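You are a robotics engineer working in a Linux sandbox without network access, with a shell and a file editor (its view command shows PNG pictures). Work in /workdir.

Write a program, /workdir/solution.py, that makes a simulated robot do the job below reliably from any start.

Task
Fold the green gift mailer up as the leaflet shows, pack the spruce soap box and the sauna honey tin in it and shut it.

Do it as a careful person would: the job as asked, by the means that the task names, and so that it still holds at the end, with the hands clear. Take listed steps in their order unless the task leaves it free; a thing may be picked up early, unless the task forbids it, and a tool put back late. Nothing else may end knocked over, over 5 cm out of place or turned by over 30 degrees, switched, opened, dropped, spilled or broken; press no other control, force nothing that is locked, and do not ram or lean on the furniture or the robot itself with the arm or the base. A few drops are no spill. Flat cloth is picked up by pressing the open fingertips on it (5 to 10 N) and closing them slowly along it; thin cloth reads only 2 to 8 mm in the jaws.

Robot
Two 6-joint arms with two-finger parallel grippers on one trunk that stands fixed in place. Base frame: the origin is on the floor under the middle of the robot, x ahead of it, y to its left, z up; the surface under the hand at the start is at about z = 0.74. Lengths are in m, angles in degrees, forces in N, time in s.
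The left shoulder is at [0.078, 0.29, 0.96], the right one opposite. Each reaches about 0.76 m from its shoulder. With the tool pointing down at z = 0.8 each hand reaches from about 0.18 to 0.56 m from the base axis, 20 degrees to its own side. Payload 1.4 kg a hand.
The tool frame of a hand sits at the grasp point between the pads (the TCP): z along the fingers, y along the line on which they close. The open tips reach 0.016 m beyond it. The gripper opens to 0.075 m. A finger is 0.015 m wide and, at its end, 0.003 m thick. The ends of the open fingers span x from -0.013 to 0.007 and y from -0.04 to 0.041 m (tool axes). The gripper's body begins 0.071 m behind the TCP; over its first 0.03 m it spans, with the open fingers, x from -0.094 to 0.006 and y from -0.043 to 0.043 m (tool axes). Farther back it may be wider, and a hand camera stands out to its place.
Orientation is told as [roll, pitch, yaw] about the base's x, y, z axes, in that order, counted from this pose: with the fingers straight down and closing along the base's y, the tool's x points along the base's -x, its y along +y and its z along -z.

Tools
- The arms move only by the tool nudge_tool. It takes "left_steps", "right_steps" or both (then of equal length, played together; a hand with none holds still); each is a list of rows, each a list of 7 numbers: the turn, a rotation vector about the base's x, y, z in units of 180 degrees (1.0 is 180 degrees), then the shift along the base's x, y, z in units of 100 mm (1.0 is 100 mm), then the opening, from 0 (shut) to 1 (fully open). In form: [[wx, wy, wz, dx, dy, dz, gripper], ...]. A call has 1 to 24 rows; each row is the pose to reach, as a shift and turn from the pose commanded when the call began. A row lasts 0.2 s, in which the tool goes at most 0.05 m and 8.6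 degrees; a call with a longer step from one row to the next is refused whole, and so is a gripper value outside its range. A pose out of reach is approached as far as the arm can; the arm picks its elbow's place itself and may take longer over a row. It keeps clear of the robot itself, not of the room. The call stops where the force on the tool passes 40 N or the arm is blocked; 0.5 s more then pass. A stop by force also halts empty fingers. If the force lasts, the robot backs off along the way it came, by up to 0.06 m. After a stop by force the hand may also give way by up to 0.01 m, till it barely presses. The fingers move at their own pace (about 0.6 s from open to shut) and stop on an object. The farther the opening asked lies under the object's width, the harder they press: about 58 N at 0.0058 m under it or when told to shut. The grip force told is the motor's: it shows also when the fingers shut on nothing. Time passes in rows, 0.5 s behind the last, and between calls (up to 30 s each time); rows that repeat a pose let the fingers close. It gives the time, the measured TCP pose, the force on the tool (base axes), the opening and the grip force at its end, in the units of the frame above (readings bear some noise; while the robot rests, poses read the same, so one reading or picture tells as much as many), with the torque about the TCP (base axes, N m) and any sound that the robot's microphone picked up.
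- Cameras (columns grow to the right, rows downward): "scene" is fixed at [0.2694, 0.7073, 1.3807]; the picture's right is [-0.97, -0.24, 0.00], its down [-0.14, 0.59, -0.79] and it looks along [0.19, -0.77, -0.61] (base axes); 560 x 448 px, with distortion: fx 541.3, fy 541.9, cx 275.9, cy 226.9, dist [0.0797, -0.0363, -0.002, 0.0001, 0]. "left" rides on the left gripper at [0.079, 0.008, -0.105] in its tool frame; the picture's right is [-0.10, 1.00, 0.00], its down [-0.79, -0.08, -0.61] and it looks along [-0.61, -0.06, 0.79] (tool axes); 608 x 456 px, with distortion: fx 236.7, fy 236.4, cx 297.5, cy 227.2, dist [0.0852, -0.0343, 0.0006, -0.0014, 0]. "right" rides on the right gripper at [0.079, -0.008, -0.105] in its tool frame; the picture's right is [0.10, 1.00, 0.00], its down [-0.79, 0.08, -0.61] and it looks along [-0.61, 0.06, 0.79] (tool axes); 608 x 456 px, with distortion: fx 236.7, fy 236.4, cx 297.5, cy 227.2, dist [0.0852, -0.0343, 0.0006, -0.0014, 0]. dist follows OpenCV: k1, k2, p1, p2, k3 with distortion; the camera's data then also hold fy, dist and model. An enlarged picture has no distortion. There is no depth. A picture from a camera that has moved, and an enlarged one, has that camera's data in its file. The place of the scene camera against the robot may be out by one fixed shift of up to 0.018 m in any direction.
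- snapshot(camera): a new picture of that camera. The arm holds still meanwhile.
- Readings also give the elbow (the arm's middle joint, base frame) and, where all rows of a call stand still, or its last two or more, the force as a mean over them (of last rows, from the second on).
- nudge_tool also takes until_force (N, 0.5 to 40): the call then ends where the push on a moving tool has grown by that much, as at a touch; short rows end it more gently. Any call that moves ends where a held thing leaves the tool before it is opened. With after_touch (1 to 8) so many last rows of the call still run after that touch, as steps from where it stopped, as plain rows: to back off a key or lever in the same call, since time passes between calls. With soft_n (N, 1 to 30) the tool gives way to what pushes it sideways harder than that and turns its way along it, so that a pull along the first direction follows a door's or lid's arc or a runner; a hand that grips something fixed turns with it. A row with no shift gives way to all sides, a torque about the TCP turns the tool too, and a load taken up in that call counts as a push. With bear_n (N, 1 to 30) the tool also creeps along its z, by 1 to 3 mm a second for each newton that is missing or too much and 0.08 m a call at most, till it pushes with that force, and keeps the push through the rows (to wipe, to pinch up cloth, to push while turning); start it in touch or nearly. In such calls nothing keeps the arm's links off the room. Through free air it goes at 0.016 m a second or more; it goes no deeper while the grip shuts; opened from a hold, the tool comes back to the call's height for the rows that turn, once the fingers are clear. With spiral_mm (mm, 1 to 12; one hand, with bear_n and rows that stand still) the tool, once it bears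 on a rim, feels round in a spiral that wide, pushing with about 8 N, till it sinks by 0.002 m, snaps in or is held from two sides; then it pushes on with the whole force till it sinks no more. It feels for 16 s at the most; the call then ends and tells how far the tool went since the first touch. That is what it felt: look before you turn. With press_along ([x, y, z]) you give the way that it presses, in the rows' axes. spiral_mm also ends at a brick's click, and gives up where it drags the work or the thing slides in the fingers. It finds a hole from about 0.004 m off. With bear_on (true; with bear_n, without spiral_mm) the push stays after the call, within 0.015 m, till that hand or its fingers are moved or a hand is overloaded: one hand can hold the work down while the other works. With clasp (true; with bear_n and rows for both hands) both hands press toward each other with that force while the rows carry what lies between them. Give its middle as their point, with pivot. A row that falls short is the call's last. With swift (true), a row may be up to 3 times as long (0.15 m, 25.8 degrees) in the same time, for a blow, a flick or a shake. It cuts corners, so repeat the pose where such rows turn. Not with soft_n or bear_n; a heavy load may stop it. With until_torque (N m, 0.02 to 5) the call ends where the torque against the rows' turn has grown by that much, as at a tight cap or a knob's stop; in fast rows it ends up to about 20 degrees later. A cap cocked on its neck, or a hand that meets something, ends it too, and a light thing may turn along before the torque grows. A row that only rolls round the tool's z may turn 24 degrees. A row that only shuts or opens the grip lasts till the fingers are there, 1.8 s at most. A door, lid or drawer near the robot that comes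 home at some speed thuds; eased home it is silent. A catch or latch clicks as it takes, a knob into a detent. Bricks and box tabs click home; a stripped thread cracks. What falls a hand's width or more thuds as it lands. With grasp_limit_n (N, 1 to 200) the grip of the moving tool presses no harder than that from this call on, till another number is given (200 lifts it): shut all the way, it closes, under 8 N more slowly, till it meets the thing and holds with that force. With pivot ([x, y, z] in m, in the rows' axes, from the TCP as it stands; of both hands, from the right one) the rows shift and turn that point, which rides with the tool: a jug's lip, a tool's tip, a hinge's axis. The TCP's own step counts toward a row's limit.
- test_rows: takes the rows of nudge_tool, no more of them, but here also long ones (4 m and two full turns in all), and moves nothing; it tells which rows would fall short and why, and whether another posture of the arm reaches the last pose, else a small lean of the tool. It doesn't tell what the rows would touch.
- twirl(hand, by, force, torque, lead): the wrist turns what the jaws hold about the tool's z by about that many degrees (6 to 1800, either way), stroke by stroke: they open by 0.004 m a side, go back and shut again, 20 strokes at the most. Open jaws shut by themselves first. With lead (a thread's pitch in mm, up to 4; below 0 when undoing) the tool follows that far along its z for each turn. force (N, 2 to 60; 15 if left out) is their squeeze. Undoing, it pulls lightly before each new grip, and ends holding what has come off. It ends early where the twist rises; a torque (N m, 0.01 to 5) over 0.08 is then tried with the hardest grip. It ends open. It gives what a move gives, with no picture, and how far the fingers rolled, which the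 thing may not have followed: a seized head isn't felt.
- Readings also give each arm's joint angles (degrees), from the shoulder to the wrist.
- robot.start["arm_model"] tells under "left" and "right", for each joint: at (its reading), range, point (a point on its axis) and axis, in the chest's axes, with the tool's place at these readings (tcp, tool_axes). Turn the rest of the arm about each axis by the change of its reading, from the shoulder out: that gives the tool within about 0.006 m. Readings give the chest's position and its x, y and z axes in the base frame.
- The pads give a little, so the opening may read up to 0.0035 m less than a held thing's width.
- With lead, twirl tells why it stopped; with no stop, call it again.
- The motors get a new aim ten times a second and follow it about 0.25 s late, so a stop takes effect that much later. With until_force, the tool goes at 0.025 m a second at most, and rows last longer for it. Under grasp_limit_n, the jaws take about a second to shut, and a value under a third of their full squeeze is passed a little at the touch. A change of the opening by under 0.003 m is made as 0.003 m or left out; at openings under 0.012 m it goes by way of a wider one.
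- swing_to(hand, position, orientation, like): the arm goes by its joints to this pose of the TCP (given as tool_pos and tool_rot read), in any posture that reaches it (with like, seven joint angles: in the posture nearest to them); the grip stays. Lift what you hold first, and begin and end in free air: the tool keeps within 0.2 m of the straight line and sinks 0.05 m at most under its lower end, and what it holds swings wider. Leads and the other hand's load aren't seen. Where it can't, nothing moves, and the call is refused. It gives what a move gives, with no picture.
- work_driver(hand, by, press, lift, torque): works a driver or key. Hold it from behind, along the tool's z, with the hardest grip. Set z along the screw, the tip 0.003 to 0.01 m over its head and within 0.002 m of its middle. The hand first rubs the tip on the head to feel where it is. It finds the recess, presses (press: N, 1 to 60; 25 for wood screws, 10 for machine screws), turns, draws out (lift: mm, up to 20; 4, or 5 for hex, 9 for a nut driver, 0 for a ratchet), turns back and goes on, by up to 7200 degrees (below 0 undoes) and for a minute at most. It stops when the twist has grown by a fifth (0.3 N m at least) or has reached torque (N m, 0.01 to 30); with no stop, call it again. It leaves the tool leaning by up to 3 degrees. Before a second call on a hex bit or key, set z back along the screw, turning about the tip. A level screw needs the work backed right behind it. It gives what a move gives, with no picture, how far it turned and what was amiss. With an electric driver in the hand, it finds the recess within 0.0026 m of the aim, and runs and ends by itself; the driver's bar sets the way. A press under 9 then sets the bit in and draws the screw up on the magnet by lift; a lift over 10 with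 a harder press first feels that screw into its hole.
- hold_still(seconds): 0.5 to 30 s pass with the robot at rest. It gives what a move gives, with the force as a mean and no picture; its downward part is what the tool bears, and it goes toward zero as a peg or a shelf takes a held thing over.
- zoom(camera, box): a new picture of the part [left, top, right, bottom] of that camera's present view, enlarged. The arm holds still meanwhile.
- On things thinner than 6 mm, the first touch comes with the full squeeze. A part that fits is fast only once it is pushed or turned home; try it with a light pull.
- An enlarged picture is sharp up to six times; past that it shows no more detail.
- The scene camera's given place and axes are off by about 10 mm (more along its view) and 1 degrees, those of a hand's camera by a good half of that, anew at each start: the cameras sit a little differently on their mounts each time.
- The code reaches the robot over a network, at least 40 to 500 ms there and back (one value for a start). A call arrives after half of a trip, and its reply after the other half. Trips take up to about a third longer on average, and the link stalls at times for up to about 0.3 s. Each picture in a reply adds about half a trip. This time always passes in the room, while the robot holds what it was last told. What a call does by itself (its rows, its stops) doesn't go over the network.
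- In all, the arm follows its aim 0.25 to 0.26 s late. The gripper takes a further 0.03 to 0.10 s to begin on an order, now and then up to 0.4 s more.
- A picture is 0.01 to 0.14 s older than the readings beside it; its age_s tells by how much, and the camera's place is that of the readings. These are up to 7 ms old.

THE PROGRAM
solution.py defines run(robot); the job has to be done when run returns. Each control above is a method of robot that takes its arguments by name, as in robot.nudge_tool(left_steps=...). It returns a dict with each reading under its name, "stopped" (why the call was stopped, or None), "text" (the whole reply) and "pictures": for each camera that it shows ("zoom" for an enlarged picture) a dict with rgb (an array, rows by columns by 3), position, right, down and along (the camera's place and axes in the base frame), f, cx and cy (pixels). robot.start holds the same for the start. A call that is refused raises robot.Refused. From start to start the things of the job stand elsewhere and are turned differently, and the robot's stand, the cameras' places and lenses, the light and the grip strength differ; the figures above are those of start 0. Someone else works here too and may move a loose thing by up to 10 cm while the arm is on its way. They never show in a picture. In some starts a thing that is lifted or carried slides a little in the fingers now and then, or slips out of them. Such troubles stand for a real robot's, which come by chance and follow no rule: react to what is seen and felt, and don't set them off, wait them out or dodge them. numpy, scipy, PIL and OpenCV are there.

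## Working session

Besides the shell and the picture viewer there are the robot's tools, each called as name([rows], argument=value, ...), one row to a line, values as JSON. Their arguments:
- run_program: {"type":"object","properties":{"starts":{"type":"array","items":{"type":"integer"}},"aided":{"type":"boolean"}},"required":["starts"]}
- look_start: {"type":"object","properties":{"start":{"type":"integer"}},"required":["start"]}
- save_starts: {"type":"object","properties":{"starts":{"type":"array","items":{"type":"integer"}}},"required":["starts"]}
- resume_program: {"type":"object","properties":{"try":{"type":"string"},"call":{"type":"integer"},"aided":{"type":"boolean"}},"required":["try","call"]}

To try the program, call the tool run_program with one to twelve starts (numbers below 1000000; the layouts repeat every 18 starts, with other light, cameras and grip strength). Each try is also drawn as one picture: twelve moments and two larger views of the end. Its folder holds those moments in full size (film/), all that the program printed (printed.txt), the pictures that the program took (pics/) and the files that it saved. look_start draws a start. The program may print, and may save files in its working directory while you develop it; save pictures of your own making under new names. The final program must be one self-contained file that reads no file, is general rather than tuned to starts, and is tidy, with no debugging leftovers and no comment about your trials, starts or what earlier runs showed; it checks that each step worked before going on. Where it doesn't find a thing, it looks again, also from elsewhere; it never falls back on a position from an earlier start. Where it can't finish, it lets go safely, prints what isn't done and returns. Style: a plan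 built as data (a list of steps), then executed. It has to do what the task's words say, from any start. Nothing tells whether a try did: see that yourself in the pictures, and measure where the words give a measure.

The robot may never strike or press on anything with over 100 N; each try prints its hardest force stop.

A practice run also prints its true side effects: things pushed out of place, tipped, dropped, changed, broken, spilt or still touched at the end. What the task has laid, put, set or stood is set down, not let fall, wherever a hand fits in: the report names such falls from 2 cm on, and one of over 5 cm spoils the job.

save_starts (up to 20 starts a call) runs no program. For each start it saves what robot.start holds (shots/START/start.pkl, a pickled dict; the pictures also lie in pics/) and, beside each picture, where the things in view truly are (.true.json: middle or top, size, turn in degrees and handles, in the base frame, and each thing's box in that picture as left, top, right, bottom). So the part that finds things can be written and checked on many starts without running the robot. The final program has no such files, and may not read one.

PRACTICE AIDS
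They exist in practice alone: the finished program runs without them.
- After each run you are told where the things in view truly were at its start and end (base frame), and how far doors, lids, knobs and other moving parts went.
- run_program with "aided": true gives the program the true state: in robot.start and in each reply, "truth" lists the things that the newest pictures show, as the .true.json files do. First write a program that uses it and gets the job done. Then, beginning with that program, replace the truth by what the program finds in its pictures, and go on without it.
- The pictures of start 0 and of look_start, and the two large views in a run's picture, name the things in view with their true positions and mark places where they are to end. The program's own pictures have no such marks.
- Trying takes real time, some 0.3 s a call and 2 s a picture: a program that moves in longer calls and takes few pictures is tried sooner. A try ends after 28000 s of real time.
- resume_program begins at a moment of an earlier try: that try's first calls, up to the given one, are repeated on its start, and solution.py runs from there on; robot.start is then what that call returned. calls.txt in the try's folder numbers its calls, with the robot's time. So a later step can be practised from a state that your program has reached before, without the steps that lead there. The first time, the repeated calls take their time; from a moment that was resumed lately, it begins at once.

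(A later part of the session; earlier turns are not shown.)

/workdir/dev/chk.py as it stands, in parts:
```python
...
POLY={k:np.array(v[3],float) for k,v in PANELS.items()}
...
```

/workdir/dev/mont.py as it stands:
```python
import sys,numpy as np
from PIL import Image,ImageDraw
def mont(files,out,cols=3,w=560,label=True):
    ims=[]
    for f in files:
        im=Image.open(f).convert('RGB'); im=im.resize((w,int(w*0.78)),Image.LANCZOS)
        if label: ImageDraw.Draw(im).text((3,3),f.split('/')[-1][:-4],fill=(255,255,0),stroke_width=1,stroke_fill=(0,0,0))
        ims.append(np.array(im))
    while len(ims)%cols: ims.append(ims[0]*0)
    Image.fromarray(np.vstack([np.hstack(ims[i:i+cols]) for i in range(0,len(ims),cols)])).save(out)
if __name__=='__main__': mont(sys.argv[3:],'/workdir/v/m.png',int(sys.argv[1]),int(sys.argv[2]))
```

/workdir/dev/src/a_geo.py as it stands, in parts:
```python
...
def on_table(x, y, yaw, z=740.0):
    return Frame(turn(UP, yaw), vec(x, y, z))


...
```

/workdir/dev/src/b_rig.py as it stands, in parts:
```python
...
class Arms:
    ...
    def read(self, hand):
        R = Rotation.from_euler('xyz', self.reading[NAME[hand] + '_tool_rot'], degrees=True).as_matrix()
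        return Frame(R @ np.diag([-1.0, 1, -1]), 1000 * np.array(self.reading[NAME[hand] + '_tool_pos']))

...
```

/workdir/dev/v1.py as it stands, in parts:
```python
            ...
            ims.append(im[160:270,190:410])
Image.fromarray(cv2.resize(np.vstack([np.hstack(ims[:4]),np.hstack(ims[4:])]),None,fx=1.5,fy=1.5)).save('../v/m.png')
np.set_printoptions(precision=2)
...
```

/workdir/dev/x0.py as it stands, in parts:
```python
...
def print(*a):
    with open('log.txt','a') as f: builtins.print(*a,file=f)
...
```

```bash
cd /workdir/dev; cat src/c_see.py src/d_track.py
```

```text
# ---------------------------------------------------------------- seeing
def sample(image, pixels):
    """Values of an image at pixel positions of any shape; nan outside."""
    flat = np.asarray(pixels, np.float32).reshape(-1, 2)
    rows = np.pad(flat, ((0, -len(flat) % 512 + 512), (0, 0))).reshape(-1, 512, 2)
    values = cv2.remap(image, rows, None, cv2.INTER_LINEAR, borderValue=(np.nan,) * 4)
    return values.reshape(-1, *image.shape[2:])[:len(flat)].reshape(np.shape(pixels)[:-1] + image.shape[2:])


class View:
    """One picture, with its lens and the camera's place as it was told."""

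    def __init__(self, picture):
        self.rgb = np.asarray(picture['rgb'], np.float32)
        self.size = self.rgb.shape[:2]
        self.focal = vec(picture['f'], picture.get('fy') or picture['f'])
        self.centre = vec(picture['cx'], picture['cy'])
        self.dist = np.zeros(5) if picture.get('dist') is None else np.array(picture['dist'], float)
        axes = np.column_stack([picture['right'], picture['down'], picture['along']])
        self.camera = Frame(Rotation.from_matrix(axes).as_matrix(), 1000 * np.array(picture['position']))
        r, g, b = cv2.split(cv2.GaussianBlur(self.rgb, (0, 0), 0.7))
        self.bright = np.maximum(np.maximum(r, g), b)
        self.green = g - r
        self.greenness = np.minimum(g - r, 3 * (g - b)) / (g + r + 25)

    def project(self, points):
        """Pixels of points that are given in the camera's axes."""
        z = np.maximum(points[..., 2], 5.0)
        x, y = np.clip(points[..., 0] / z, -4, 4), np.clip(points[..., 1] / z, -4, 4)
        k1, k2, p1, p2, k3 = self.dist
        r2 = np.minimum(x * x + y * y, 2.6)
        scale = 1 + r2 * (k1 + r2 * (k2 + r2 * k3))
        bent = np.stack([x * scale + 2 * p1 * x * y + p2 * (r2 + 2 * x * x),
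                         y * scale + 2 * p2 * x * y + p1 * (r2 + 2 * y * y)], -1)
        return bent * self.focal + self.centre


def rim_samples(spacing=5.0):
    """Points along every panel's outline, with the outline's direction and the panel's number."""
    points, ways, owners = [], [], []
    for number, (_, _, _, outline) in enumerate(PANELS.values()):
        corners = np.column_stack([outline, np.zeros(len(outline))])
        for a, b in zip(corners, np.roll(corners, -1, 0)):
            count = int(np.linalg.norm(b - a) / spacing)
            points += [a + (b - a) * (k + 0.5) / count for k in range(count)]
            ways += [unit(b - a)] * count
            owners += [number] * count
    return np.array(points), np.array(ways), np.array(owners)


RIM, RIM_WAY, RIM_PANEL = rim_samples()


def placed(points, owners, angles):
    frames = folded(angles).values()
    R, t = np.array([f.R for f in frames]), np.array([f.t for f in frames])
    return np.einsum('nij,nj->ni', R[owners], points) + t[owners]


def silhouette(view, seen, angles, scale=1.0):
    """Mask of the mailer, whose axes are seen (a frame) from the camera."""
    mask = np.zeros([round(n * scale) for n in view.size], np.uint8)
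    for face in (0, CARD):
        pixels = view.project(seen(placed(RIM + face * UP, RIM_PANEL, angles)))
        pixels = np.round(16 * ((pixels + 0.5) * scale - 0.5)).astype(np.int32)
        for number in range(len(PANELS)):
            cv2.fillPoly(mask, [pixels[RIM_PANEL == number]], 1, shift=4)
    return mask


def match_rim(view, seen, angles, reach):
    """Finds, across the mailer's expected silhouette and within a reach in pixels, where green ends.
    Gives points of the flat blank, their panels, the pixels found, the normals there, and how
    many points of the silhouette were not hidden."""
    mask = silhouette(view, seen, angles).astype(np.float32)
    faces = [seen(placed(RIM + face * UP, RIM_PANEL, angles)) for face in (0, CARD)]
    low, high = view.project(faces[0]), view.project(faces[1])
    way = view.project(seen(placed(RIM + RIM_WAY, RIM_PANEL, angles))) - low
    normal = way[:, ::-1] * (1, -1) / (np.linalg.norm(way, axis=1, keepdims=True) + 1e-9)
    index, normal = np.tile(np.arange(len(RIM)), 2), np.vstack([normal, -normal])
    upper = np.sum((high - low)[index] * normal, 1) > 0
    pixel = np.where(upper[:, None], high[index], low[index])
    free = sample(mask, pixel[:, None] + normal[:, None] * vec(2.5, 5)[:, None]).max(1) < 0.3
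    keep = free & (faces[0][index, 2] > 30)
    index, normal, upper, pixel = index[keep], normal[keep], upper[keep], pixel[keep]

    offsets = np.arange(-reach - 3, reach + 3.1, 0.5)
    lines = pixel[:, None] + normal[:, None] * offsets[:, None]
    green, greenness, bright = (sample(image, lines) for image in (view.green, view.greenness, view.bright))
    drop = green[:, 4:-8] - green[:, 8:-4]
    edge = (greenness[:, :-12] > 0.13) & (greenness[:, 12:] < 0.05) & (bright[:, 12:] > 70) & (drop > 8)
    score = np.where(edge, drop * (1 - 0.5 * (offsets[6:-6] / reach) ** 2), 0)
    best, rows = np.clip(score.argmax(1), 1, score.shape[1] - 2), np.arange(len(index))
    before, peak, after = (drop[rows, best + k] for k in (-1, 0, 1))
    found = (score.max(1) > 0) & np.isfinite(before + after)
    shift = offsets[6:-6][best] + 0.25 * np.clip((after - before) / np.maximum(2 * peak - before - after, 1e-3), -2, 2)
    points = RIM[index] + CARD * upper[:, None] * UP
    middle = len(offsets) // 2
    in_view = np.minimum(bright[:, middle + 6], np.where(greenness[:, middle - 6] > 0.13, 255, bright[:, middle - 6]))
    return (points[found], RIM_PANEL[index][found], (pixel + normal * shift[:, None])[found], normal[found],
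            np.sum(in_view > 70))


def finger_apex(view, expected, inward):
    """The pixel where a dark finger ends, near an expected one, or None."""
    x, y = np.round(expected).astype(int) - (45, 45)
    patch = cv2.resize(view.rgb[y:y + 105, x:x + 90].max(2), None, fx=4, fy=4, interpolation=cv2.INTER_CUBIC)
    dark, around, apex = np.percentile(patch[-60:], 10), patch[:120], None
    for share in (10, 30):
        level = min((dark + np.percentile(around, share)) / 2, dark + 70)
        labels = cv2.connectedComponents((patch < level).astype(np.uint8))[1]
        below = np.bincount(labels[-8:].ravel())[1:]
        if level < dark + 12 or not below.any():
            return None
        rows, columns = np.nonzero(labels == below.argmax() + 1)
        height = 0.3 * inward * columns - rows
        top = height > height.max() - 4
        apex = vec(columns[top].mean(), rows[top].mean())
        if apex[1] < 24 or not 24 < apex[0] < 336:
            return None
        around = patch[int(apex[1]) - 20:int(apex[1]) - 8, int(apex[0]) - 20:int(apex[0]) + 20]
    return (apex + 0.5) / 4 - 0.5 + (x, y)


def mount_error(view, mount, opening):
    """How the camera truly sits against its told mount (shift and roll), from the two fingertips; or None."""
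    tips = np.array([(6.3, side * (opening / 2 + 0.7), 15.3) for side in (-1, 1)])
    found = [finger_apex(view, view.project(mount.inv(tip)), -np.sign(tip[1])) for tip in tips]
    if any(pixel is None for pixel in found):
        return None
    error = least_squares(lambda x: (view.project(remounted(mount, x).inv(tips)) - found).ravel(), np.zeros(4)).x
    return error if np.abs(error[:3]).max() < 20 and abs(error[3]) < 2.5 else None


def remounted(mount, error):
    return Frame(mount.R @ turn(UP, error[3]), mount.t + error[:3])


# ---------------------------------------------------------------- knowing where the hands and the mailer are
ARM_DOUBT = vec(1, 1.8, 1.8, 2.5, 2, 4, 0.5, 0.5, 0.8, 0.8, 1.5)     # joint zeros, tool tilt, tool shift
LOOK_DOUBT = vec(1.6, 1.6, 1.3, 0.35, 0.35, 0.3)                     # what these leave unexplained
ARM_PART = {LEFT: slice(0, 11), RIGHT: slice(11, 22)}
MAILER_PART = slice(22, 25)
TIP = vec(0, 0, 16)


def sag(hand, q):
    tool, points, axes = arm_at(hand, q)
    masses = ((0.8, tool((-30, 0, -100)), 6), (0.5, points[4], 4), (1.0, points[2:4].mean(0), 3),
              (1.2, points[1:3].mean(0), 2))
    return SAG * sum(-9.81e-3 * m * np.cross(axes, c - points)[:, 2] * (np.arange(6) < n) for m, c, n in masses)


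def nudged(tool, by):
    """A tool frame shifted, and turned about its tip."""
    R = turn(by[3:]) @ tool.R
    return Frame(R, tool(TIP) + by[:3] - R @ TIP)


def true_tool(hand, q, errors, rest):
    """Where the tool is at the joint angles q (with their sag), given the arm's errors."""
    return nudged(arm_at(hand, q + errors[:6])[0] @ Frame(turn(vec(*errors[6:8], 0)), errors[8:]), rest)


class Tracker(Arms):
    """Arms that learn their own errors, the mailer's place and its creases from the hands' pictures."""

    def __init__(self, robot):
        super().__init__(robot)
        self.state = np.zeros(25)
        self.doubt = np.diag(np.r_[ARM_DOUBT, ARM_DOUBT, 0, 0, 0] ** 2)
        self.rest = {h: np.zeros(6) for h in NAME}
        self.mount = {h: self.read(h).inv @ View(robot.start['pictures'][NAME[h]]).camera for h in NAME}
        self.mount_errors = {h: [] for h in NAME}
        self.angles = {}

    def as_true(self, hand, tool):
        q = joints(hand, tool)
        if q is None:
            return tool
        return true_tool(hand, q + sag(hand, q), self.state[ARM_PART[hand]], self.rest[hand])

    def as_read(self, hand, tool):
        errors = self.state[ARM_PART[hand]]
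        q = joints(hand, nudged(tool, -self.rest[hand]) @ Frame(turn(vec(*errors[6:8], 0)), errors[8:]).inv)
        return tool if q is None else arm_at(hand, q - errors[:6] - sag(hand, q))[0]

    def picture(self, hand):
        """A new view from a hand, with the joint angles at which it was taken."""
        view = View(self.robot.snapshot(camera=NAME[hand])['pictures'][NAME[hand]])
        view.hand = hand
        view.q = joints(hand, view.camera @ self.mount[hand].inv)
        if view.q is None:
            raise Trouble(f'the {NAME[hand]} arm is stretched too far to tell where it looks')
        view.q = view.q + sag(hand, view.q)
        if self.width(hand) > 55:
            error = mount_error(view, self.mount[hand], self.width(hand))
            self.mount_errors[hand] += [] if error is None else [error]
        return view

    def eye(self, view, state=None, rest=None):
        """Where the camera of a view truly was."""
        hand, errors = view.hand, self.mount_errors[view.hand]
        mount = remounted(self.mount[hand], np.median(errors, 0)) if errors else self.mount[hand]
        state, rest = self.state if state is None else state, self.rest[hand] if rest is None else rest
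        return true_tool(hand, view.q, state[ARM_PART[hand]], rest) @ mount

    def fit(self, view, place, angles, loose, moved):
        """Fits the mailer's rim in a view, beginning at a place and crease angles. loose tells how unsure
        the angles are and moved how unsure the place is. Gives the share of the rim that fits, and the result."""
        prior = np.r_[self.state[:22], place, np.zeros(6), [angles.get(name, 0.0) for name in loose]]
        doubt = np.diag(np.r_[np.zeros(22), moved, moved, moved / 2, LOOK_DOUBT, list(loose.values())] ** 2)
        doubt[:25, :25] += self.doubt
        root = np.linalg.inv(np.linalg.cholesky(doubt))

        def unpack(x):
            return self.eye(view, x, x[25:31]).inv @ on_table(*x[MAILER_PART]), {**angles, **dict(zip(loose, x[31:]))}

        used = np.r_[ARM_PART[view.hand], 22:len(prior)]
        x, information = prior.copy(), root.T @ root
        for reach in (28, 20, 14, 9, 6, 4, 3):
            seen, now = unpack(x)
            points, owners, pixels, normals, tried = match_rim(view, seen, now, reach)
            if len(points) < 25:
                return 0.0, None
            shape = placed(points, owners, now)

            def misses(seen, shape):
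                return np.sum((view.project(seen(shape)) - pixels) * normals, 1)

            base, slopes = misses(seen, shape), np.zeros((len(points), len(x)))
            for k in used:
                other, bent = unpack(x + 0.05 * (np.arange(len(x)) == k))
                slopes[:, k] = (misses(other, placed(points, owners, bent) if k > 30 else shape) - base) / 0.05
            change = np.zeros(len(x))
            for _ in range(6):
                weights = 1 / (1 + ((base + slopes @ change) / (reach / 4)) ** 2) / max(1.5, reach / 2) ** 2
                information = root.T @ root + slopes.T @ (slopes * weights[:, None])
                change = np.linalg.solve(information, root.T @ root @ (prior - x) - slopes.T @ (weights * base))
            x += change
        share = np.sum(np.abs(base + slopes @ change) < 1.5) / max(tried, 40)
        return share, (x, np.linalg.inv(information), unpack(x)[1])

    def accept(self, view, result):
        x, doubt, self.angles = result
        self.state, self.doubt, self.rest[view.hand] = x[:25], doubt[:25, :25], x[25:31]
        self.work = on_table(*x[MAILER_PART])

    def search(self, view, seeds, angles):
        """The place at which the mailer covers the green of a view best."""
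        eye, scale = self.eye(view).inv, 0.2
        vote = np.where(view.greenness > 0.13, 1, np.where(view.bright > 70, -1, 0)).astype(np.float32)
        vote = cv2.resize(vote, [round(n * scale) for n in view.size[::-1]], interpolation=cv2.INTER_AREA)
        outlines = [frame(np.column_stack([PANELS[name][3], np.zeros(len(PANELS[name][3]))]))
                    for name, frame in folded(angles).items()]
        corners, cuts = np.vstack(outlines), np.cumsum([len(o) for o in outlines])[:-1]

        def cover(place):
            pixels = np.round(16 * scale * view.project((eye @ on_table(*place))(corners))).astype(np.int32)
            mask = np.zeros(vote.shape, np.uint8)
            for polygon in np.split(pixels, cuts):
                cv2.fillPoly(mask, [polygon], 1, shift=4)
            return float(np.sum(vote * mask))

        def climb(place, steps):
            best = cover(place)
            for step in steps:
                for _ in range(6):
                    tries = [place + way * step * vec(1, 1, 0.4) for way in np.vstack([np.eye(3), -np.eye(3)])]
                    scores = [cover(p) for p in tries]
                    if max(scores) <= best:
                        break
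                    best, place = max(scores), tries[int(np.argmax(scores))]
            return best, tuple(place)

        rough = sorted((climb(np.asarray(seed, float), (40, 20)) for seed in seeds), reverse=True)
        return np.array(max(climb(np.array(place), (10, 5, 2.5)) for _, place in rough[:3])[1])

    def look(self, hand, moved=3.0, **loose):
        """Takes a picture and brings the mailer's place up to date, and the angles of the creases named
        (with how unsure each is). Tells whether the mailer was found."""
        view, place = self.picture(hand), self.state[MAILER_PART]
        loose = {name.replace('_', ' '): doubt for name, doubt in loose.items()}
        share, result = self.fit(view, place, self.angles, loose, moved) if moved < 50 else (0.0, None)
        if share < 0.7:
            turns = range(-30, 31, 30) if moved < 150 else range(-180, 180, 30)
            seeds = [place + (dx, dy, a) for dx, dy in ((0, 0), (70, 0), (-70, 0), (0, 70), (0, -70)) for a in turns]
            again = self.fit(view, self.search(view, seeds, self.angles), self.angles, loose, 25.0)
            share, result = again if again[0] > share + 0.05 else (share, result)
        self.share = share
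        if share > 0.5:
            self.accept(view, result)
        return share > 0.5
```

```bash
cd /workdir/dev; cat chk.py dry.py s8.py; ls ../runs | tail -5; ls ../runs/044_start13; ls ../start0/pics
```

```text
exec(open('/workdir/dev/src/a_geo.py').read())
from scipy.spatial import cKDTree
np.set_printoptions(precision=1,suppress=True,linewidth=200)
GX=np.load('/workdir/dev/guard_x.npy').reshape(-1,7); LK=[0,1,1,1,2,2,3]
def segd(a0,a1,b0,b1):
    d1=a1-a0; d2=b1-b0; r=a0-b0
    a=(d1*d1).sum(-1)+1e-12; e=(d2*d2).sum(-1)+1e-12; f=(d2*r).sum(-1); c=(d1*r).sum(-1); b=(d1*d2).sum(-1)
    s=np.clip((b*f-c*e)/(a*e-b*b+1e-14),0,1); t=np.clip((b*s+f)/e,0,1); s=np.clip((b*t-c)/a,0,1)
    return np.linalg.norm(r+d1*s[...,None]-d2*t[...,None],axis=-1)
def caps(h,T):
    q=joints(h,T)
    if q is None: return None
    _,P,A=arm_at(h,q); n=A[1]; d3=unit(P[3]-P[2]); d4=unit(P[4]-P[3]); x0=-h*A[4]; R=T.R; z=R[:,2]
    F=np.array([(P[3],np.cross(n,d3),h*n,d3),(P[4],x0,h*n,d4),(P[4],x0,h*np.cross(z,x0),z),(T.t,R[:,0],h*R[:,1],z)])[LK]
    a=F[:,0]+np.einsum('kij,ki->kj',F[:,1:],GX[:,:3]); b=F[:,0]+np.einsum('kij,ki->kj',F[:,1:],GX[:,3:6])
    return np.vstack([a,P[2]]),np.vstack([b,P[3]]),np.r_[GX[:,6],33]
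def guard(c1,c2): return (segd(c1[0][:,None],c1[1][:,None],c2[0][None],c2[1][None])-c1[2][:,None]-c2[2][None]).min()
_c={}
def cloud(g,h=1):
    g=round(g/2)*2
    if (g,h) in _c: return _c[g,h]
    P=[]
    for z in (16,12,8,2,-4,-10,-18,-26,-35,-44,-55):
        xl=np.interp(-z,[-16,8,28,43,53],[-8,-27,-45,-64,-95]); t=np.interp(-z,[-16,8,55],[3,7,25])
        for x in np.linspace(xl,7,2+int((7-xl)/14)):
            for y in (g/2,g/2+t): P+=[(x,y,z),(x,-y,z)]
    w=max(41,g/2+25)
    for z in (-71,-92):
        for x in np.linspace(-94,6,7):
            for y in np.linspace(-41,41,6): P.append((x,y,z))
    for x in np.linspace(-94,6,7): P+=[(x,w,-70),(x,-w,-70)]
    for z in range(-105,-196,-18):
        for a in range(0,360,36): P.append((-43.7+30*cos(a),30*sin(a),z))
    for x in range(-10,80,12): P+=[(x,8*h+d,-120+e) for d in(-7,7) for e in(-7,7)]
    P+=[(88+a,8*h+b,-116+c) for a in(-14,14) for b in(-14,14) for c in(-14,14)]
    _c[g,h]=np.array(P,float); return _c[g,h]
def platform(P,c):
    f=lambda X:np.linalg.norm(np.maximum(np.stack([X[:,0]-134,X[:,2]-844],-1),0),axis=-1)
    return min(f(P).min()-28,(np.minimum(f(c[0]),f(c[1]))-c[2])[1:6].min()-25)
POLY={k:np.array(v[3],float) for k,v in PANELS.items()}
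def paneld(Q,poly):
    a=poly; d=np.roll(poly,-1,0)-a; r=Q[:,None,:2]-a; t=np.clip((r*d).sum(-1)/(d*d).sum(-1),0,1); e=np.linalg.norm(r-t[...,None]*d,axis=-1).min(1)
    y=r[...,1]; cr=((y>0)!=(y-d[:,1]>0))&(r[...,0]<y*d[:,0]/np.where(d[:,1]==0,1e-9,d[:,1])); ins=cr.sum(1)%2==1
    return np.hypot(np.where(ins,0,e),Q[:,2]-1.5)-1.5
def card(Pm,Pt,fr,touch=()):
    """min distance hand cloud (mailer frame) to panels; touched panels count only for points >30 mm behind the tip"""
    o={}; far=Pt[:,2]<-14
    for k,F in fr.items():
        Q=F.inv(Pm[far] if k in touch or abs(F.R[2,2]-1)<1e-3 else Pm); o[k]=paneld(Q,POLY[k]).min()
    o['table']=Pm[far,2].min(); k=min(o,key=o.get); return o[k],k
def tool(P,R,g=0,finger=None,x=0):
    tp=vec(x,0 if finger is None else np.sign(R[:,1]@finger)*g/2,16); return Frame(R,np.asarray(P,float)-R@tp),g
def check(M,L=None,Rr=None,ang=None,touch=()):
    """L,Rr: (Frame in mailer axes,g)"""
    o={}; cs={}; Ps={}; fr=folded(ang) if ang is not None else None
    if fr and 'root' in ang: fr={k:fr[ang['root']].inv@v for k,v in fr.items()}
    for h,t in ((1,L),(-1,Rr)):
        if t is None: continue
        n='LR'[h<0]; T=M@t[0]; o['j'+n]=joint_room(h,T); c=caps(h,T)
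        if c is None: continue
        cs[h]=c; Pt=cloud(t[1],h); Ps[h]=T(Pt); o['p'+n]=platform(Ps[h],c)
        if fr: d,k=card(t[0](Pt),Pt,fr,touch); o[f'c{n}:{k}']=d
    if len(cs)==2: o['guard']=guard(cs[1],cs[-1]); o['hh']=cKDTree(Ps[1]).query(Ps[-1])[0].min()-3
    return o
NEED={'j':6,'p':15,'c':10,'g':22,'h':18}
def slack(o): return min((v-NEED[k[0]])*(2 if k[0]=='j' else 1) for k,v in o.items())
def fmt(o): return ' '.join(f'{k}={v:.0f}' for k,v in o.items() if v<NEED[k[0]]+25)
def worst(os):
    w={}
    for o in os:
        for k,v in o.items(): w[k]=min(v,w.get(k,1e9))
    return w
def pol(H,n,a,r): return np.array(H,float)+(-np.array(n,float)*cos(a)+UP*sin(a))*r
def search(f,bounds,n=250,seed=0,it=250):
    rng=np.random.default_rng(seed); lo,hi=np.array(bounds,float).T; sc=lambda x:slack(f(*x))
    X=lo+(hi-lo)*rng.random((n,len(lo))); S=[sc(x) for x in X]; x=X[np.argmax(S)]; s=max(S)
    for i in range(it):
        y=np.clip(x+(hi-lo)*rng.normal(0,0.15*(1-i/it)+0.01,len(lo))*(rng.random(len(lo))<0.6),lo,hi); t=sc(y)
        if t>=s: x,s=y,t
    return x.round(),round(s),fmt(f(*x))
def htool(P,A,g):
    low=min((A@vec(x,y*(g/2+3),0))[2] for x in(-8,7) for y in(-1,1)); return tool(np.array(P)-low*UP,A,g)
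def att(s,c,*le): return attitude(s*c,*[(s*a,b) for a,b in le])
def two(M,s,work,hold,ang,touch=()): return check(M,*((work,hold) if s>0 else (hold,work)),ang,touch)
def polar(hinge, way, angle, radius): return np.asarray(hinge, float) + radius * (way * cos(angle) + UP * sin(angle))
"""dry run: python3 dry.py x y yaw  -> clearances per nudge call"""
import sys,builtins,traceback
src=open('/workdir/solution.py').read(); exec(open('/workdir/dev/chk.py').read()); S={}; exec(src,S)
S['print']=lambda *a:None
S['Dev'].shot=lambda *a,**k:None; S['Dev'].scene=lambda *a:None
def _init(self,robot):
    S['Arms'].__init__(self,robot); self.state=np.zeros(25); self.state[22:]=robot.m; self.work=S['on_table'](*robot.m); self.angles={}; self.share=1; self.rest={h:np.zeros(6) for h in NAME}
Tk=S['Tracker']; Tk.__init__=_init; Tk.as_true=Tk.as_read=lambda s,h,t:t; Tk.look=lambda *a,**k:True; S['Dev'].look=Tk.look
_ld=S['loaded']; S['loaded']=lambda h,t,at,F:(FJ.append(joint_room(h,_ld(h,t,at,F))),t)[1]; FJ=[]
class Fake:
    Refused=Exception
    def __init__(s,x,y,yaw):
        s.T={1:Frame(attitude(180),(300,145,973)),-1:Frame(attitude(180),(320,-95,953))}; s.g={1:75,-1:75}; s.t=0; s.m=(x,y,yaw); s.start=s.rd(); s.seen={}
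    def rd(s):
        r={'text':'','stopped':None,'clock':s.t,'truth':[{'name':'green gift mailer','centre':[s.m[0]/1000,s.m[1]/1000,.741],'yaw':s.m[2]-90,'tilt':0}],'dry':1}
        for h,n in NAME.items():
            r[n+'_tool_pos']=s.T[h].t/1000; r[n+'_tool_rot']=Rotation.from_matrix(s.T[h].R@np.diag([-1.,1,-1])).as_euler('xyz',degrees=True)
            r[n+'_grip_width']=s.g[h]/1000; r[n+'_grip_force']=99; r[n+'_ft_force']=np.array([0,0,9.])
        return r
    def nudge_tool(s,**kw):
        T0=dict(s.T); os=[]; fr=[f for f in traceback.extract_stack() if f.filename=='<string>' and f.name not in('play','move','go','<genexpr>','travel','f','stages','run')]
        f=sys._getframe()
        while f.f_code.co_name!='move': f=f.f_back
        A=f.f_locals['self']; M=Frame(A.work.R,A.work.t)
        for i in range(len(kw.get('left_steps') or kw.get('right_steps'))):
            for h,n in NAME.items():
                if n+'_steps' in kw: r=np.array(kw[n+'_steps'][i]); s.T[h]=Frame(turn(r[:3],180)@T0[h].R,T0[h].t+100*r[3:6]); s.g[h]=75*r[6]
            o=check(M,(M.inv@s.T[1],s.g[1]),(M.inv@s.T[-1],s.g[-1]),getattr(A,'expect',A.angles),getattr(A,'touch',())); s.t+=.2
            if FJ: o['jload']=min(FJ); FJ.clear()
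            os.append(o)
        s.t+=.7; key='>'.join(f'{f.name}:{f.lineno}' for f in fr[-2:]); s.seen[key]=worst(os+[s.seen.get(key,{})])
        return s.rd()
R=Fake(*map(float,sys.argv[1:4])); S['run'](R); lim=float(sys.argv[4]) if len(sys.argv)>4 else 0
for k,o in R.seen.items():
    b=' '.join(f'{n}={v:.0f}' for n,v in o.items() if v<NEED[n[0]]+lim)
    if b: print(k,b)
print('time',round(R.t))
exec(open('chk.py').read())
import sys
M=on_table(368,-130,-17)
for w in ([1] if sys.argv[1]=='b' else [-1]):
    def f(c0,v0,u0,c2,v2,u2,r,z):
      os=[]
      for s in (1,-1):
        N=NAME[s]; n=f"{N} {'front' if w<0 else 'back'} ear"; o=f"{N} {'back' if w<0 else 'front'} ear"
        for E in (-50,-10,30,65,100,138):
            c,tv,tu=[np.interp(E,(-50,138),x) for x in ((c0,c2),(v0,v2),(u0,u2))]
            P=vec(w*(56-r*sin(E)),s*(85+r*cos(E)),z)+6*vec(w*cos(E),s*sin(E),0); T=tool(P,att(s,c,(180,tu),(90,tv)))
            r_=two(M,s,T,None,{'front':90,'back':94,n:E,o:-42 if w>0 else 70},(n,))
            os.append({k:(v+7 if n in k else v) for k,v in r_.items()})
      return worst(os)
    print(w,search(f,[(150,270),(0,55),(-35,30),(150,270),(0,45),(0,40),(30,42),(15,30)],n=200,it=700),flush=True)
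040_start13
041_start13
042_start13
043_start13
044_start13
a2.pkl
a2.png
a5.pkl
a5.png
calls.txt
ck_earsL.pkl
ck_earsR.pkl
ck_over.pkl
film
film.png
log.txt
look10.pkl
look11.pkl
look12.pkl
look13.pkl
look14.pkl
look15.pkl
look16.pkl
look17.pkl
look18.pkl
look19.pkl
look20.pkl
pics
printed.txt
solution.py
trouble.pkl
trouble.png
000_left.json
000_left.png
000_right.json
000_right.png
000_scene.json
000_scene.png
```

View /workdir/start0/pics/000_scene.png

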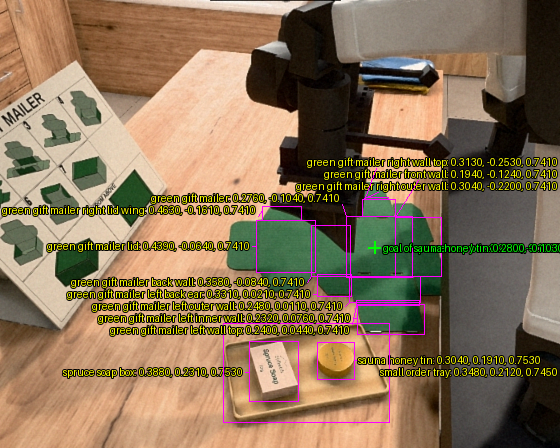

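```bash
cd /workdir; python3 dev/mont.py 3 1500 runs/044_start13/a2.png runs/044_start13/a5.png runs/044_start13/trouble.png; cut -c1-220 runs/044_start13/log.txt
```

```text
   look10 r 0.86 d4,-7,0 F=40 B=96 | lbe=-41 rbe=-41 M-2,0,1 y-1 t0
hold r -6,-189,3 e-6,-3,-4 F-3,-0,26 g68/0.0 | lbe=-41 rbe=-41
   look11 l 1.03 d1,0,-3 F=46 | B=95 F=42 rbe=-41
at l -119,-27,26 e-1,1,1 F-1,1,1 g0/42.5 | B=95 F=42 rbe=-41
over l -11,-26,40 e3,2,3 F-8,3,5 g0/42.3 r -6,-189,3 e-6,-3,-4 F-3,0,28 g68/0.0 | B=95 F=136 rbe=-41 M3,0,1 y0 t0
c150 l -8,-25,33 e2,3,4 F-10,-0,15 g0/42.4 | B=95 F=142 lfe=-7 rbe=-41 rfe=-7 M3,0,0 y0 t0
c156 l -6,-24,24 e1,4,-1 F-10,-0,28 g0/42.9 | B=95 F=148 lbe=-41 lfe=-22 rbe=-41 rfe=-22 M3,0,0 y0 t0
c161 l -6,-24,18 e-0,4,-3 F-10,-1,28 g0/42.4 | B=95 F=152 lbe=-41 lfe=-32 rbe=-41 rfe=-32 M3,0,0 y0 t0
c166 l -5,-24,12 e-1,4,-4 F-8,-2,28 g0/42.9 | B=95 F=156 lbe=-41 lfe=-47 rbe=-41 rfe=-47 M3,0,0 y0 t0
off l -83,-18,105 e2,0,-1 F3,-2,-0 g0/42.7 | B=95 F=86 lfe=-26 rbe=-41 rfe=-26 M3,0,1 y0 t0
== ckpt over call 63 t=82.6
hold r -8,-37,1 e-4,-7,-5 F-1,-1,27 g44/0.0 | B=83 F=86 lfe=-26 rbe=-41 rfe=-26
   look13 l 0.96 d-4,1,2 F=101 B=84 lfe=-35 | B=83 F=86 lfe=-26 rbe=-41 rfe=-26
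at l -114,95,23 e-15,2,5 F-5,6,14 g0/42.8 | B=83 F=77 lfe=-27 rbe=-41 rfe=-26
E l -32,60,17 e-5,0,-1 F4,1,-2 g0/42.0 | B=83 F=79 lbe=-41 lfe=144 rbe=-41 rfe=-26
out l -36,182,93 e3,0,-0 F1,-0,-2 g0/43.3 | B=83 F=79 lfe=72 rbe=-41 rfe=-26
   look14 l 0.78 d0,-2,3 F=101 B=84 lbe=-37 | B=83 F=79 lbe=-41 rbe=-41 rfe=-26
at l 98,95,24 e-2,2,-0 F-5,1,2 g0/43.2 | B=84 F=79 lbe=-79 rbe=-41 rfe=-26
E l 29,59,29 e2,-1,5 F-3,2,2 g0/42.7 | B=84 F=78 lbe=-42 lfe=87 rbe=-41 rfe=-26
out l -4,192,76 e2,0,-2 F3,0,-3 g0/42.6 | B=84 F=78 lfe=69 rbe=-41 rfe=-26
== ckpt earsL call 81 t=110.0
   look15 l 0.79 d5,3,-2 | B=80 F=78 lbe=-40 lfe=69 L=-3 rfe=-26 M-3,-8,1 y0 t0
hold l -10,36,-4 e-6,6,-9 F1,-1,28 g44/0.1 | B=81 F=78 lbe=-40 lfe=69 L=-2 rfe=-26
   look16 r 0.96 d1,1,-0 F=102 B=80 rfe=-40 | B=81 F=78 lbe=-40 lfe=69 L=-2 rfe=-26
at r -120,-100,18 e-20,-6,0 F-3,-11,21 g0/46.1 | B=81 F=76 lbe=-40 lfe=69 L=-2 rfe=-26
E r -32,-59,19 e-5,1,1 F1,-0,2 g0/45.3 | B=81 F=78 lbe=-40 lfe=69 L=-2 rbe=-40 rfe=148
out r -33,-181,93 e6,1,-1 F-0,1,-2 g0/45.9 | B=81 F=78 lbe=-40 lfe=69 L=-2 rfe=77
   look17 r 0.71 d-2,-0,2 F=102 B=82 rbe=-31 | B=81 F=78 lbe=-40 lfe=69 L=-2 rbe=-40
at r 94,-97,19 e-5,-4,-5 F-2,-4,3 g0/45.9 | B=84 F=78 lbe=-40 lfe=69 L=-6 rbe=-76 rfe=77 M1,2,0 y1 t0
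E r 30,-58,26 e3,2,2 F-0,-1,3 g0/45.7 | B=84 F=77 lbe=-40 lfe=69 L=-6 rbe=-77 rfe=91 M1,2,0 y1 t0
out r -1,-192,78 e5,-1,0 F-0,1,-1 g0/45.8 | B=84 F=77 lbe=-40 lfe=69 L=-6 rfe=77 M1,2,0 y1 t0
== ckpt earsR call 107 t=153.2
   look18 r 0.83 d-7,-1,0 | B=82 F=77 lfe=69 L=-2 rbe=-44 rfe=77 M5,2,0 y2 t0
hold r -12,-51,4 e-2,-4,-2 F-3,-4,26 g0/46.3 | B=82 F=77 lfe=69 L=-2 rbe=-44 rfe=77
   look19 l 0.96 d6,3,1 | B=82 F=77 lbe=-40 lfe=69 L=-2 rbe=-44 rfe=77
catch l -29,212,0 e-2,-6,3 F2,8,8 g41/3.2 | B=82 F=77 lfe=69 rbe=-44 rfe=77
a14 l -28,210,17 e-1,-5,2 F1,7,-1 g42/3.2 | B=82 F=77 lfe=69 li=4 lo=3 lt=5 rbe=-44 rfe=77
a60 l -29,181,59 e-2,-4,3 F1,3,1 g41/1.8 | B=82 F=77 lbe=-40 lfe=69 li=42 lt=21 rbe=-44 rfe=77
a70 l -28,170,64 e-1,-4,3 F-2,3,1 g41/0.8 | B=82 F=77 lbe=-40 lfe=69 li=54 lt=21 rbe=-44 rfe=77
back l -26,229,28 e1,-1,2 F-1,-1,1 g41/0.0 | B=82 F=77 lfe=69 li=24 lt=6 rbe=-44 rfe=77
   look20 l 0.92 d2,2,-0 lt=30 lo=-2 | B=82 F=77 lfe=69 li=24 lt=6 rbe=-44 rfe=77
catch l -26,193,11 e1,-13,3 F-3,3,1 g41/0.6 | B=82 F=77 lbe=-40 lfe=69 li=32 lt=10 rbe=-44 rfe=77
a42 l -27,185,25 e0,-12,3 F1,1,-2 g41/0.4 | B=82 F=77 lbe=-40 lfe=69 li=34 lo=6 lt=11 rbe=-44 rfe=77
a80 l -28,156,45 e-1,-2,2 F-3,4,0 g41/1.4 | B=82 F=77 lbe=-40 lfe=69 li=52 lo=12 lt=19 rbe=-44 rfe=77
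pinch l -27,161,41 e-0,3,-2 F5,-1,-1 g2/59.9 | B=82 F=77 lbe=-40 lfe=69 li=52 lo=9 lt=18 rbe=-44 rfe=77
O68 l -38,102,105 e-11,-11,-3 F0,3,-7 g2/59.8 | B=82 F=75 lbe=-40 lfe=86 li=4 lo=81 lt=2 rbe=-44 rfe=77 ro=2 M-5,2,6 y3 t4
low l -24,150,54 e3,4,3 F-6,3,2 g2/60.0 | B=82 F=75 lbe=-40 lfe=72 li=63 lo=19 lt=21 rbe=-44 rfe=77 M-1,5,0 y0 t0
up l -32,148,80 e-5,-1,-3 F7,-2,-2 g2/59.6 | B=82 F=75 lbe=-40 lfe=72 li=30 lo=44 lt=8 rbe=-44 rfe=77 M-4,7,2 y2 t1
   ! stopped in row 1 (right hand): the force on the tool passed its limit at 40 N (the reading []
TROUBLE cut
```

View /workdir/v/m.png

```text
read_image /workdir/v/m.png failed: ret.returncode=1, ret.stderr=b'convert: the picture is 4500x1170 pixels; each side may be at most 4096\n'
```

```bash
cd /workdir; cat dev/mont.py; python3 dev/mont.py 3 520 runs/044_start13/a2.png runs/044_start13/a5.png runs/044_start13/trouble.png
```

```text
import sys,numpy as np
from PIL import Image,ImageDraw
def mont(files,out,cols=3,w=560,label=True):
    ims=[]
    for f in files:
        im=Image.open(f).convert('RGB'); im=im.resize((w,int(w*0.78)),Image.LANCZOS)
        if label: ImageDraw.Draw(im).text((3,3),f.split('/')[-1][:-4],fill=(255,255,0),stroke_width=1,stroke_fill=(0,0,0))
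        ims.append(np.array(im))
    while len(ims)%cols: ims.append(ims[0]*0)
    Image.fromarray(np.vstack([np.hstack(ims[i:i+cols]) for i in range(0,len(ims),cols)])).save(out)
if __name__=='__main__': mont(sys.argv[3:],'/workdir/v/m.png',int(sys.argv[1]),int(sys.argv[2]))
```

View /workdir/v/m.png

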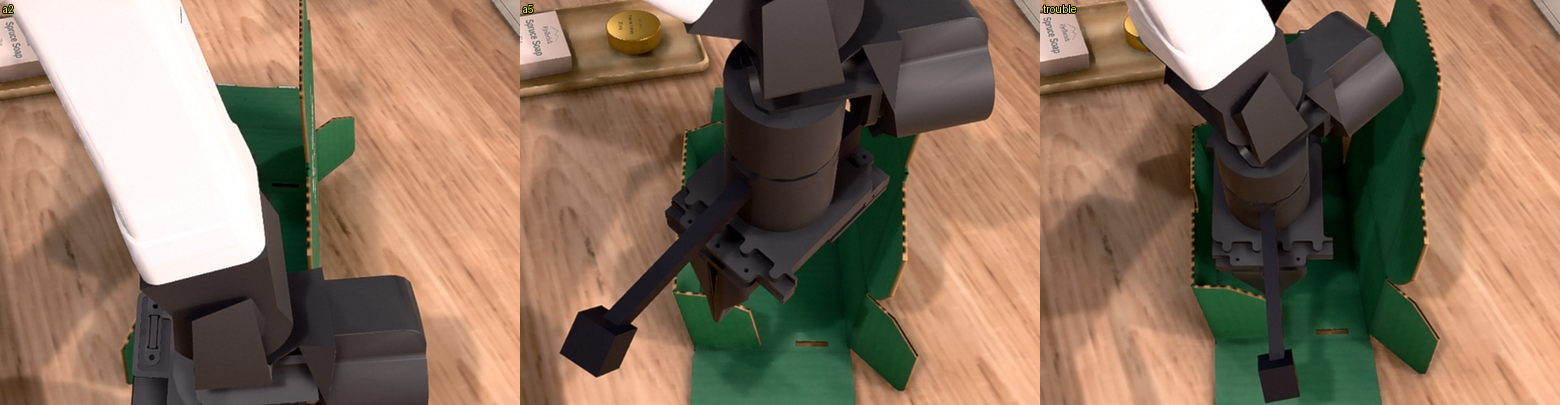

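```bash
cd /workdir/dev; cat > t.py <<'E'
exec(open('chk.py').read())
import json,glob
from matplotlib.path import Path
E
cat > t.py <<'E'
exec(open('chk.py').read())
import json,glob
im=np.full((3*330,6*300,3),255,np.uint8)
for k in range(18):
    T={}
    for f in sorted(glob.glob(f'../shots/{k}/pics/*.true.json')):
        d=json.load(open(f)); d=d if isinstance(d,list) else d.get('things',d)
        for t in d: T.setdefault(t['name'],t)
    if k==0: print([ (n,t) for n,t in T.items() if 'mailer ' not in n])
    ox,oy=k%6*300,k//6*330
    px=lambda P:np.round(np.array([(ox+150-(p[1]+50)*.28,oy+300-(p[0]-50)*.28) for p in P])).astype(np.int32)
    def blankat(M,c):
        for n,p in POLY.items(): cv2.polylines(im,[px(M(np.c_[p,np.zeros(len(p))]))],True,c,1)
    for n,t in T.items():
        if 'mailer ' in n or 'goal' in n: continue
        c=np.array(t['centre'])*1000
        if n=='green gift mailer': blankat(on_table(c[0],c[1],t['yaw']+90),(0,160,0)); continue
        s=np.array(t['size'])*500; F=on_table(c[0],c[1],t.get('yaw',0)); cv2.polylines(im,[px(F(np.array([(a*s[0],b*s[1],0) for a,b in((1,1),(1,-1),(-1,-1),(-1,1))])))],True,(255,0,0),1)
    blankat(on_table(360,-133,-16),(0,0,255)); cv2.putText(im,str(k),(ox+5,oy+20),0,.6,(0,0,0),2)
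    for y in(300,-300): cv2.circle(im,tuple(map(int,px([(60,y)])[0])),5,(0,0,0),-1)
cv2.imwrite('../v/m.png',im)
E
python3 t.py | cut -c1-1500
```

```text
[('green gift mailer', {'name': 'green gift mailer', 'centre': [0.276, -0.104, 0.741], 'size': [0.176, 0.108, 0.003], 'yaw': -76.0, 'tilt': 0, 'foot_top_z': [0.74, 0.743], 'box': [4, 43, 184, 183]}), ('spruce soap box', {'name': 'spruce soap box', 'centre': [0.388, 0.231, 0.753], 'size': [0.08, 0.05, 0.019], 'yaw': 119.0, 'tilt': 0, 'foot_top_z': [0.744, 0.763], 'box': [328, 151, 397, 212]}), ('sauna honey tin', {'name': 'sauna honey tin', 'centre': [0.304, 0.191, 0.753], 'size': [0.054, 0.054, 0.018], 'yaw': 109.0, 'tilt': 0, 'foot_top_z': [0.744, 0.762], 'box': [311, 100, 356, 149]}), ('small order tray', {'name': 'small order tray', 'centre': [0.348, 0.212, 0.745], 'size': [0.13, 0.22, 0.011], 'yaw': 115.0, 'tilt': 0, 'foot_top_z': [0.74, 0.751], 'box': [264, 36, 420, 229]})]
```

View /workdir/v/m.png

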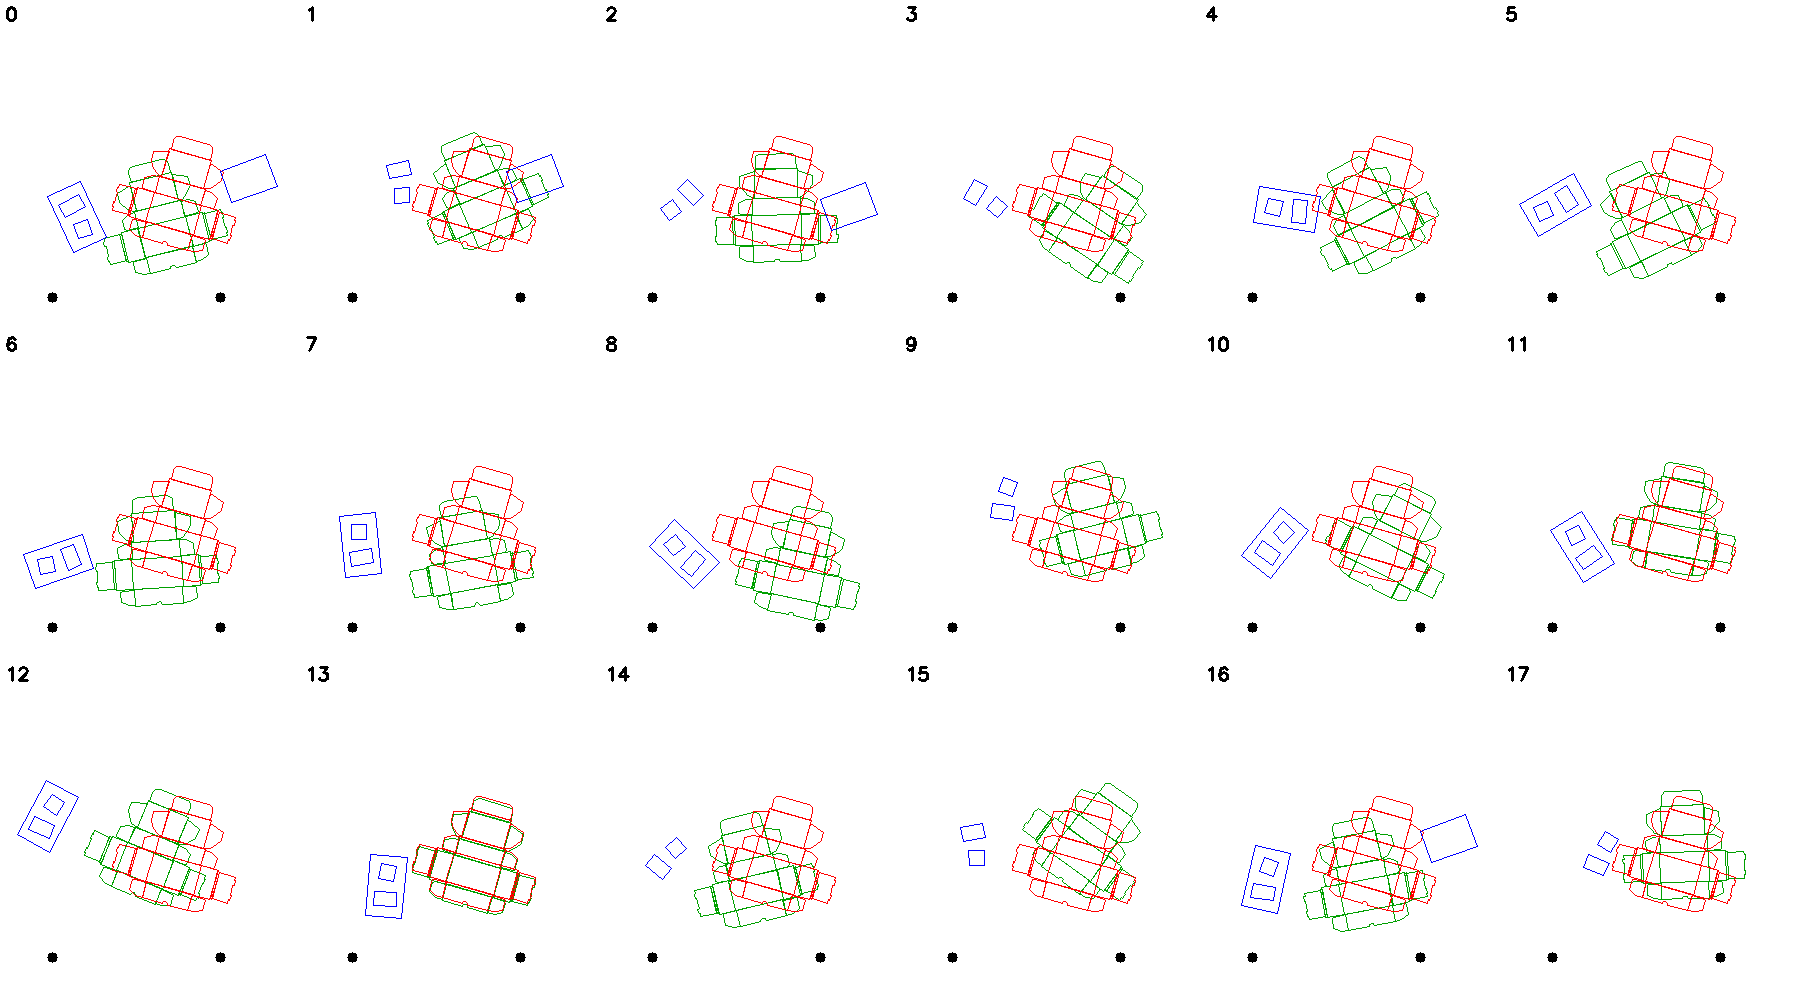

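```bash
cd /workdir/dev; cat > t2.py <<'E'
import json,glob
for k in range(18):
    T={}
    for f in sorted(glob.glob(f'../shots/{k}/pics/*.true.json')):
        d=json.load(open(f)); d=d if isinstance(d,list) else d.get('things',d)
        for t in d: T.setdefault(t['name'],t)
    print(k,[(n,[round(x*1000) for x in t['centre']],[round(x*1000) for x in t['size']]) for n,t in T.items() if 'mailer' not in n and 'soap' not in n and 'tin' not in n and 'order tray' not in n],[round(t['centre'][2]*1000) for n,t in T.items() if n=='spruce soap box'])
E
python3 t2.py; python3 mont.py 3 520 ../shots/{1,2,4,9,15,17}/pics/*scene.png
```

```text
0 [] [753]
1 [('water jug', [485, 670, 912], [173, 120, 145])] [753]
2 [('water jug', [485, 720, 912], [173, 120, 145])] [753]
3 [('water jug', [385, 670, 912], [173, 120, 145])] [753]
4 [] [753]
5 [] [753]
6 [] [753]
7 [] [753]
8 [] [753]
9 [] [753]
10 [] [753]
11 [] [753]
12 [] [753]
13 [] [753]
14 [] [753]
15 [] [753]
16 [] [753]
17 [('water jug', [485, 670, 912], [173, 120, 145])] [753]
```

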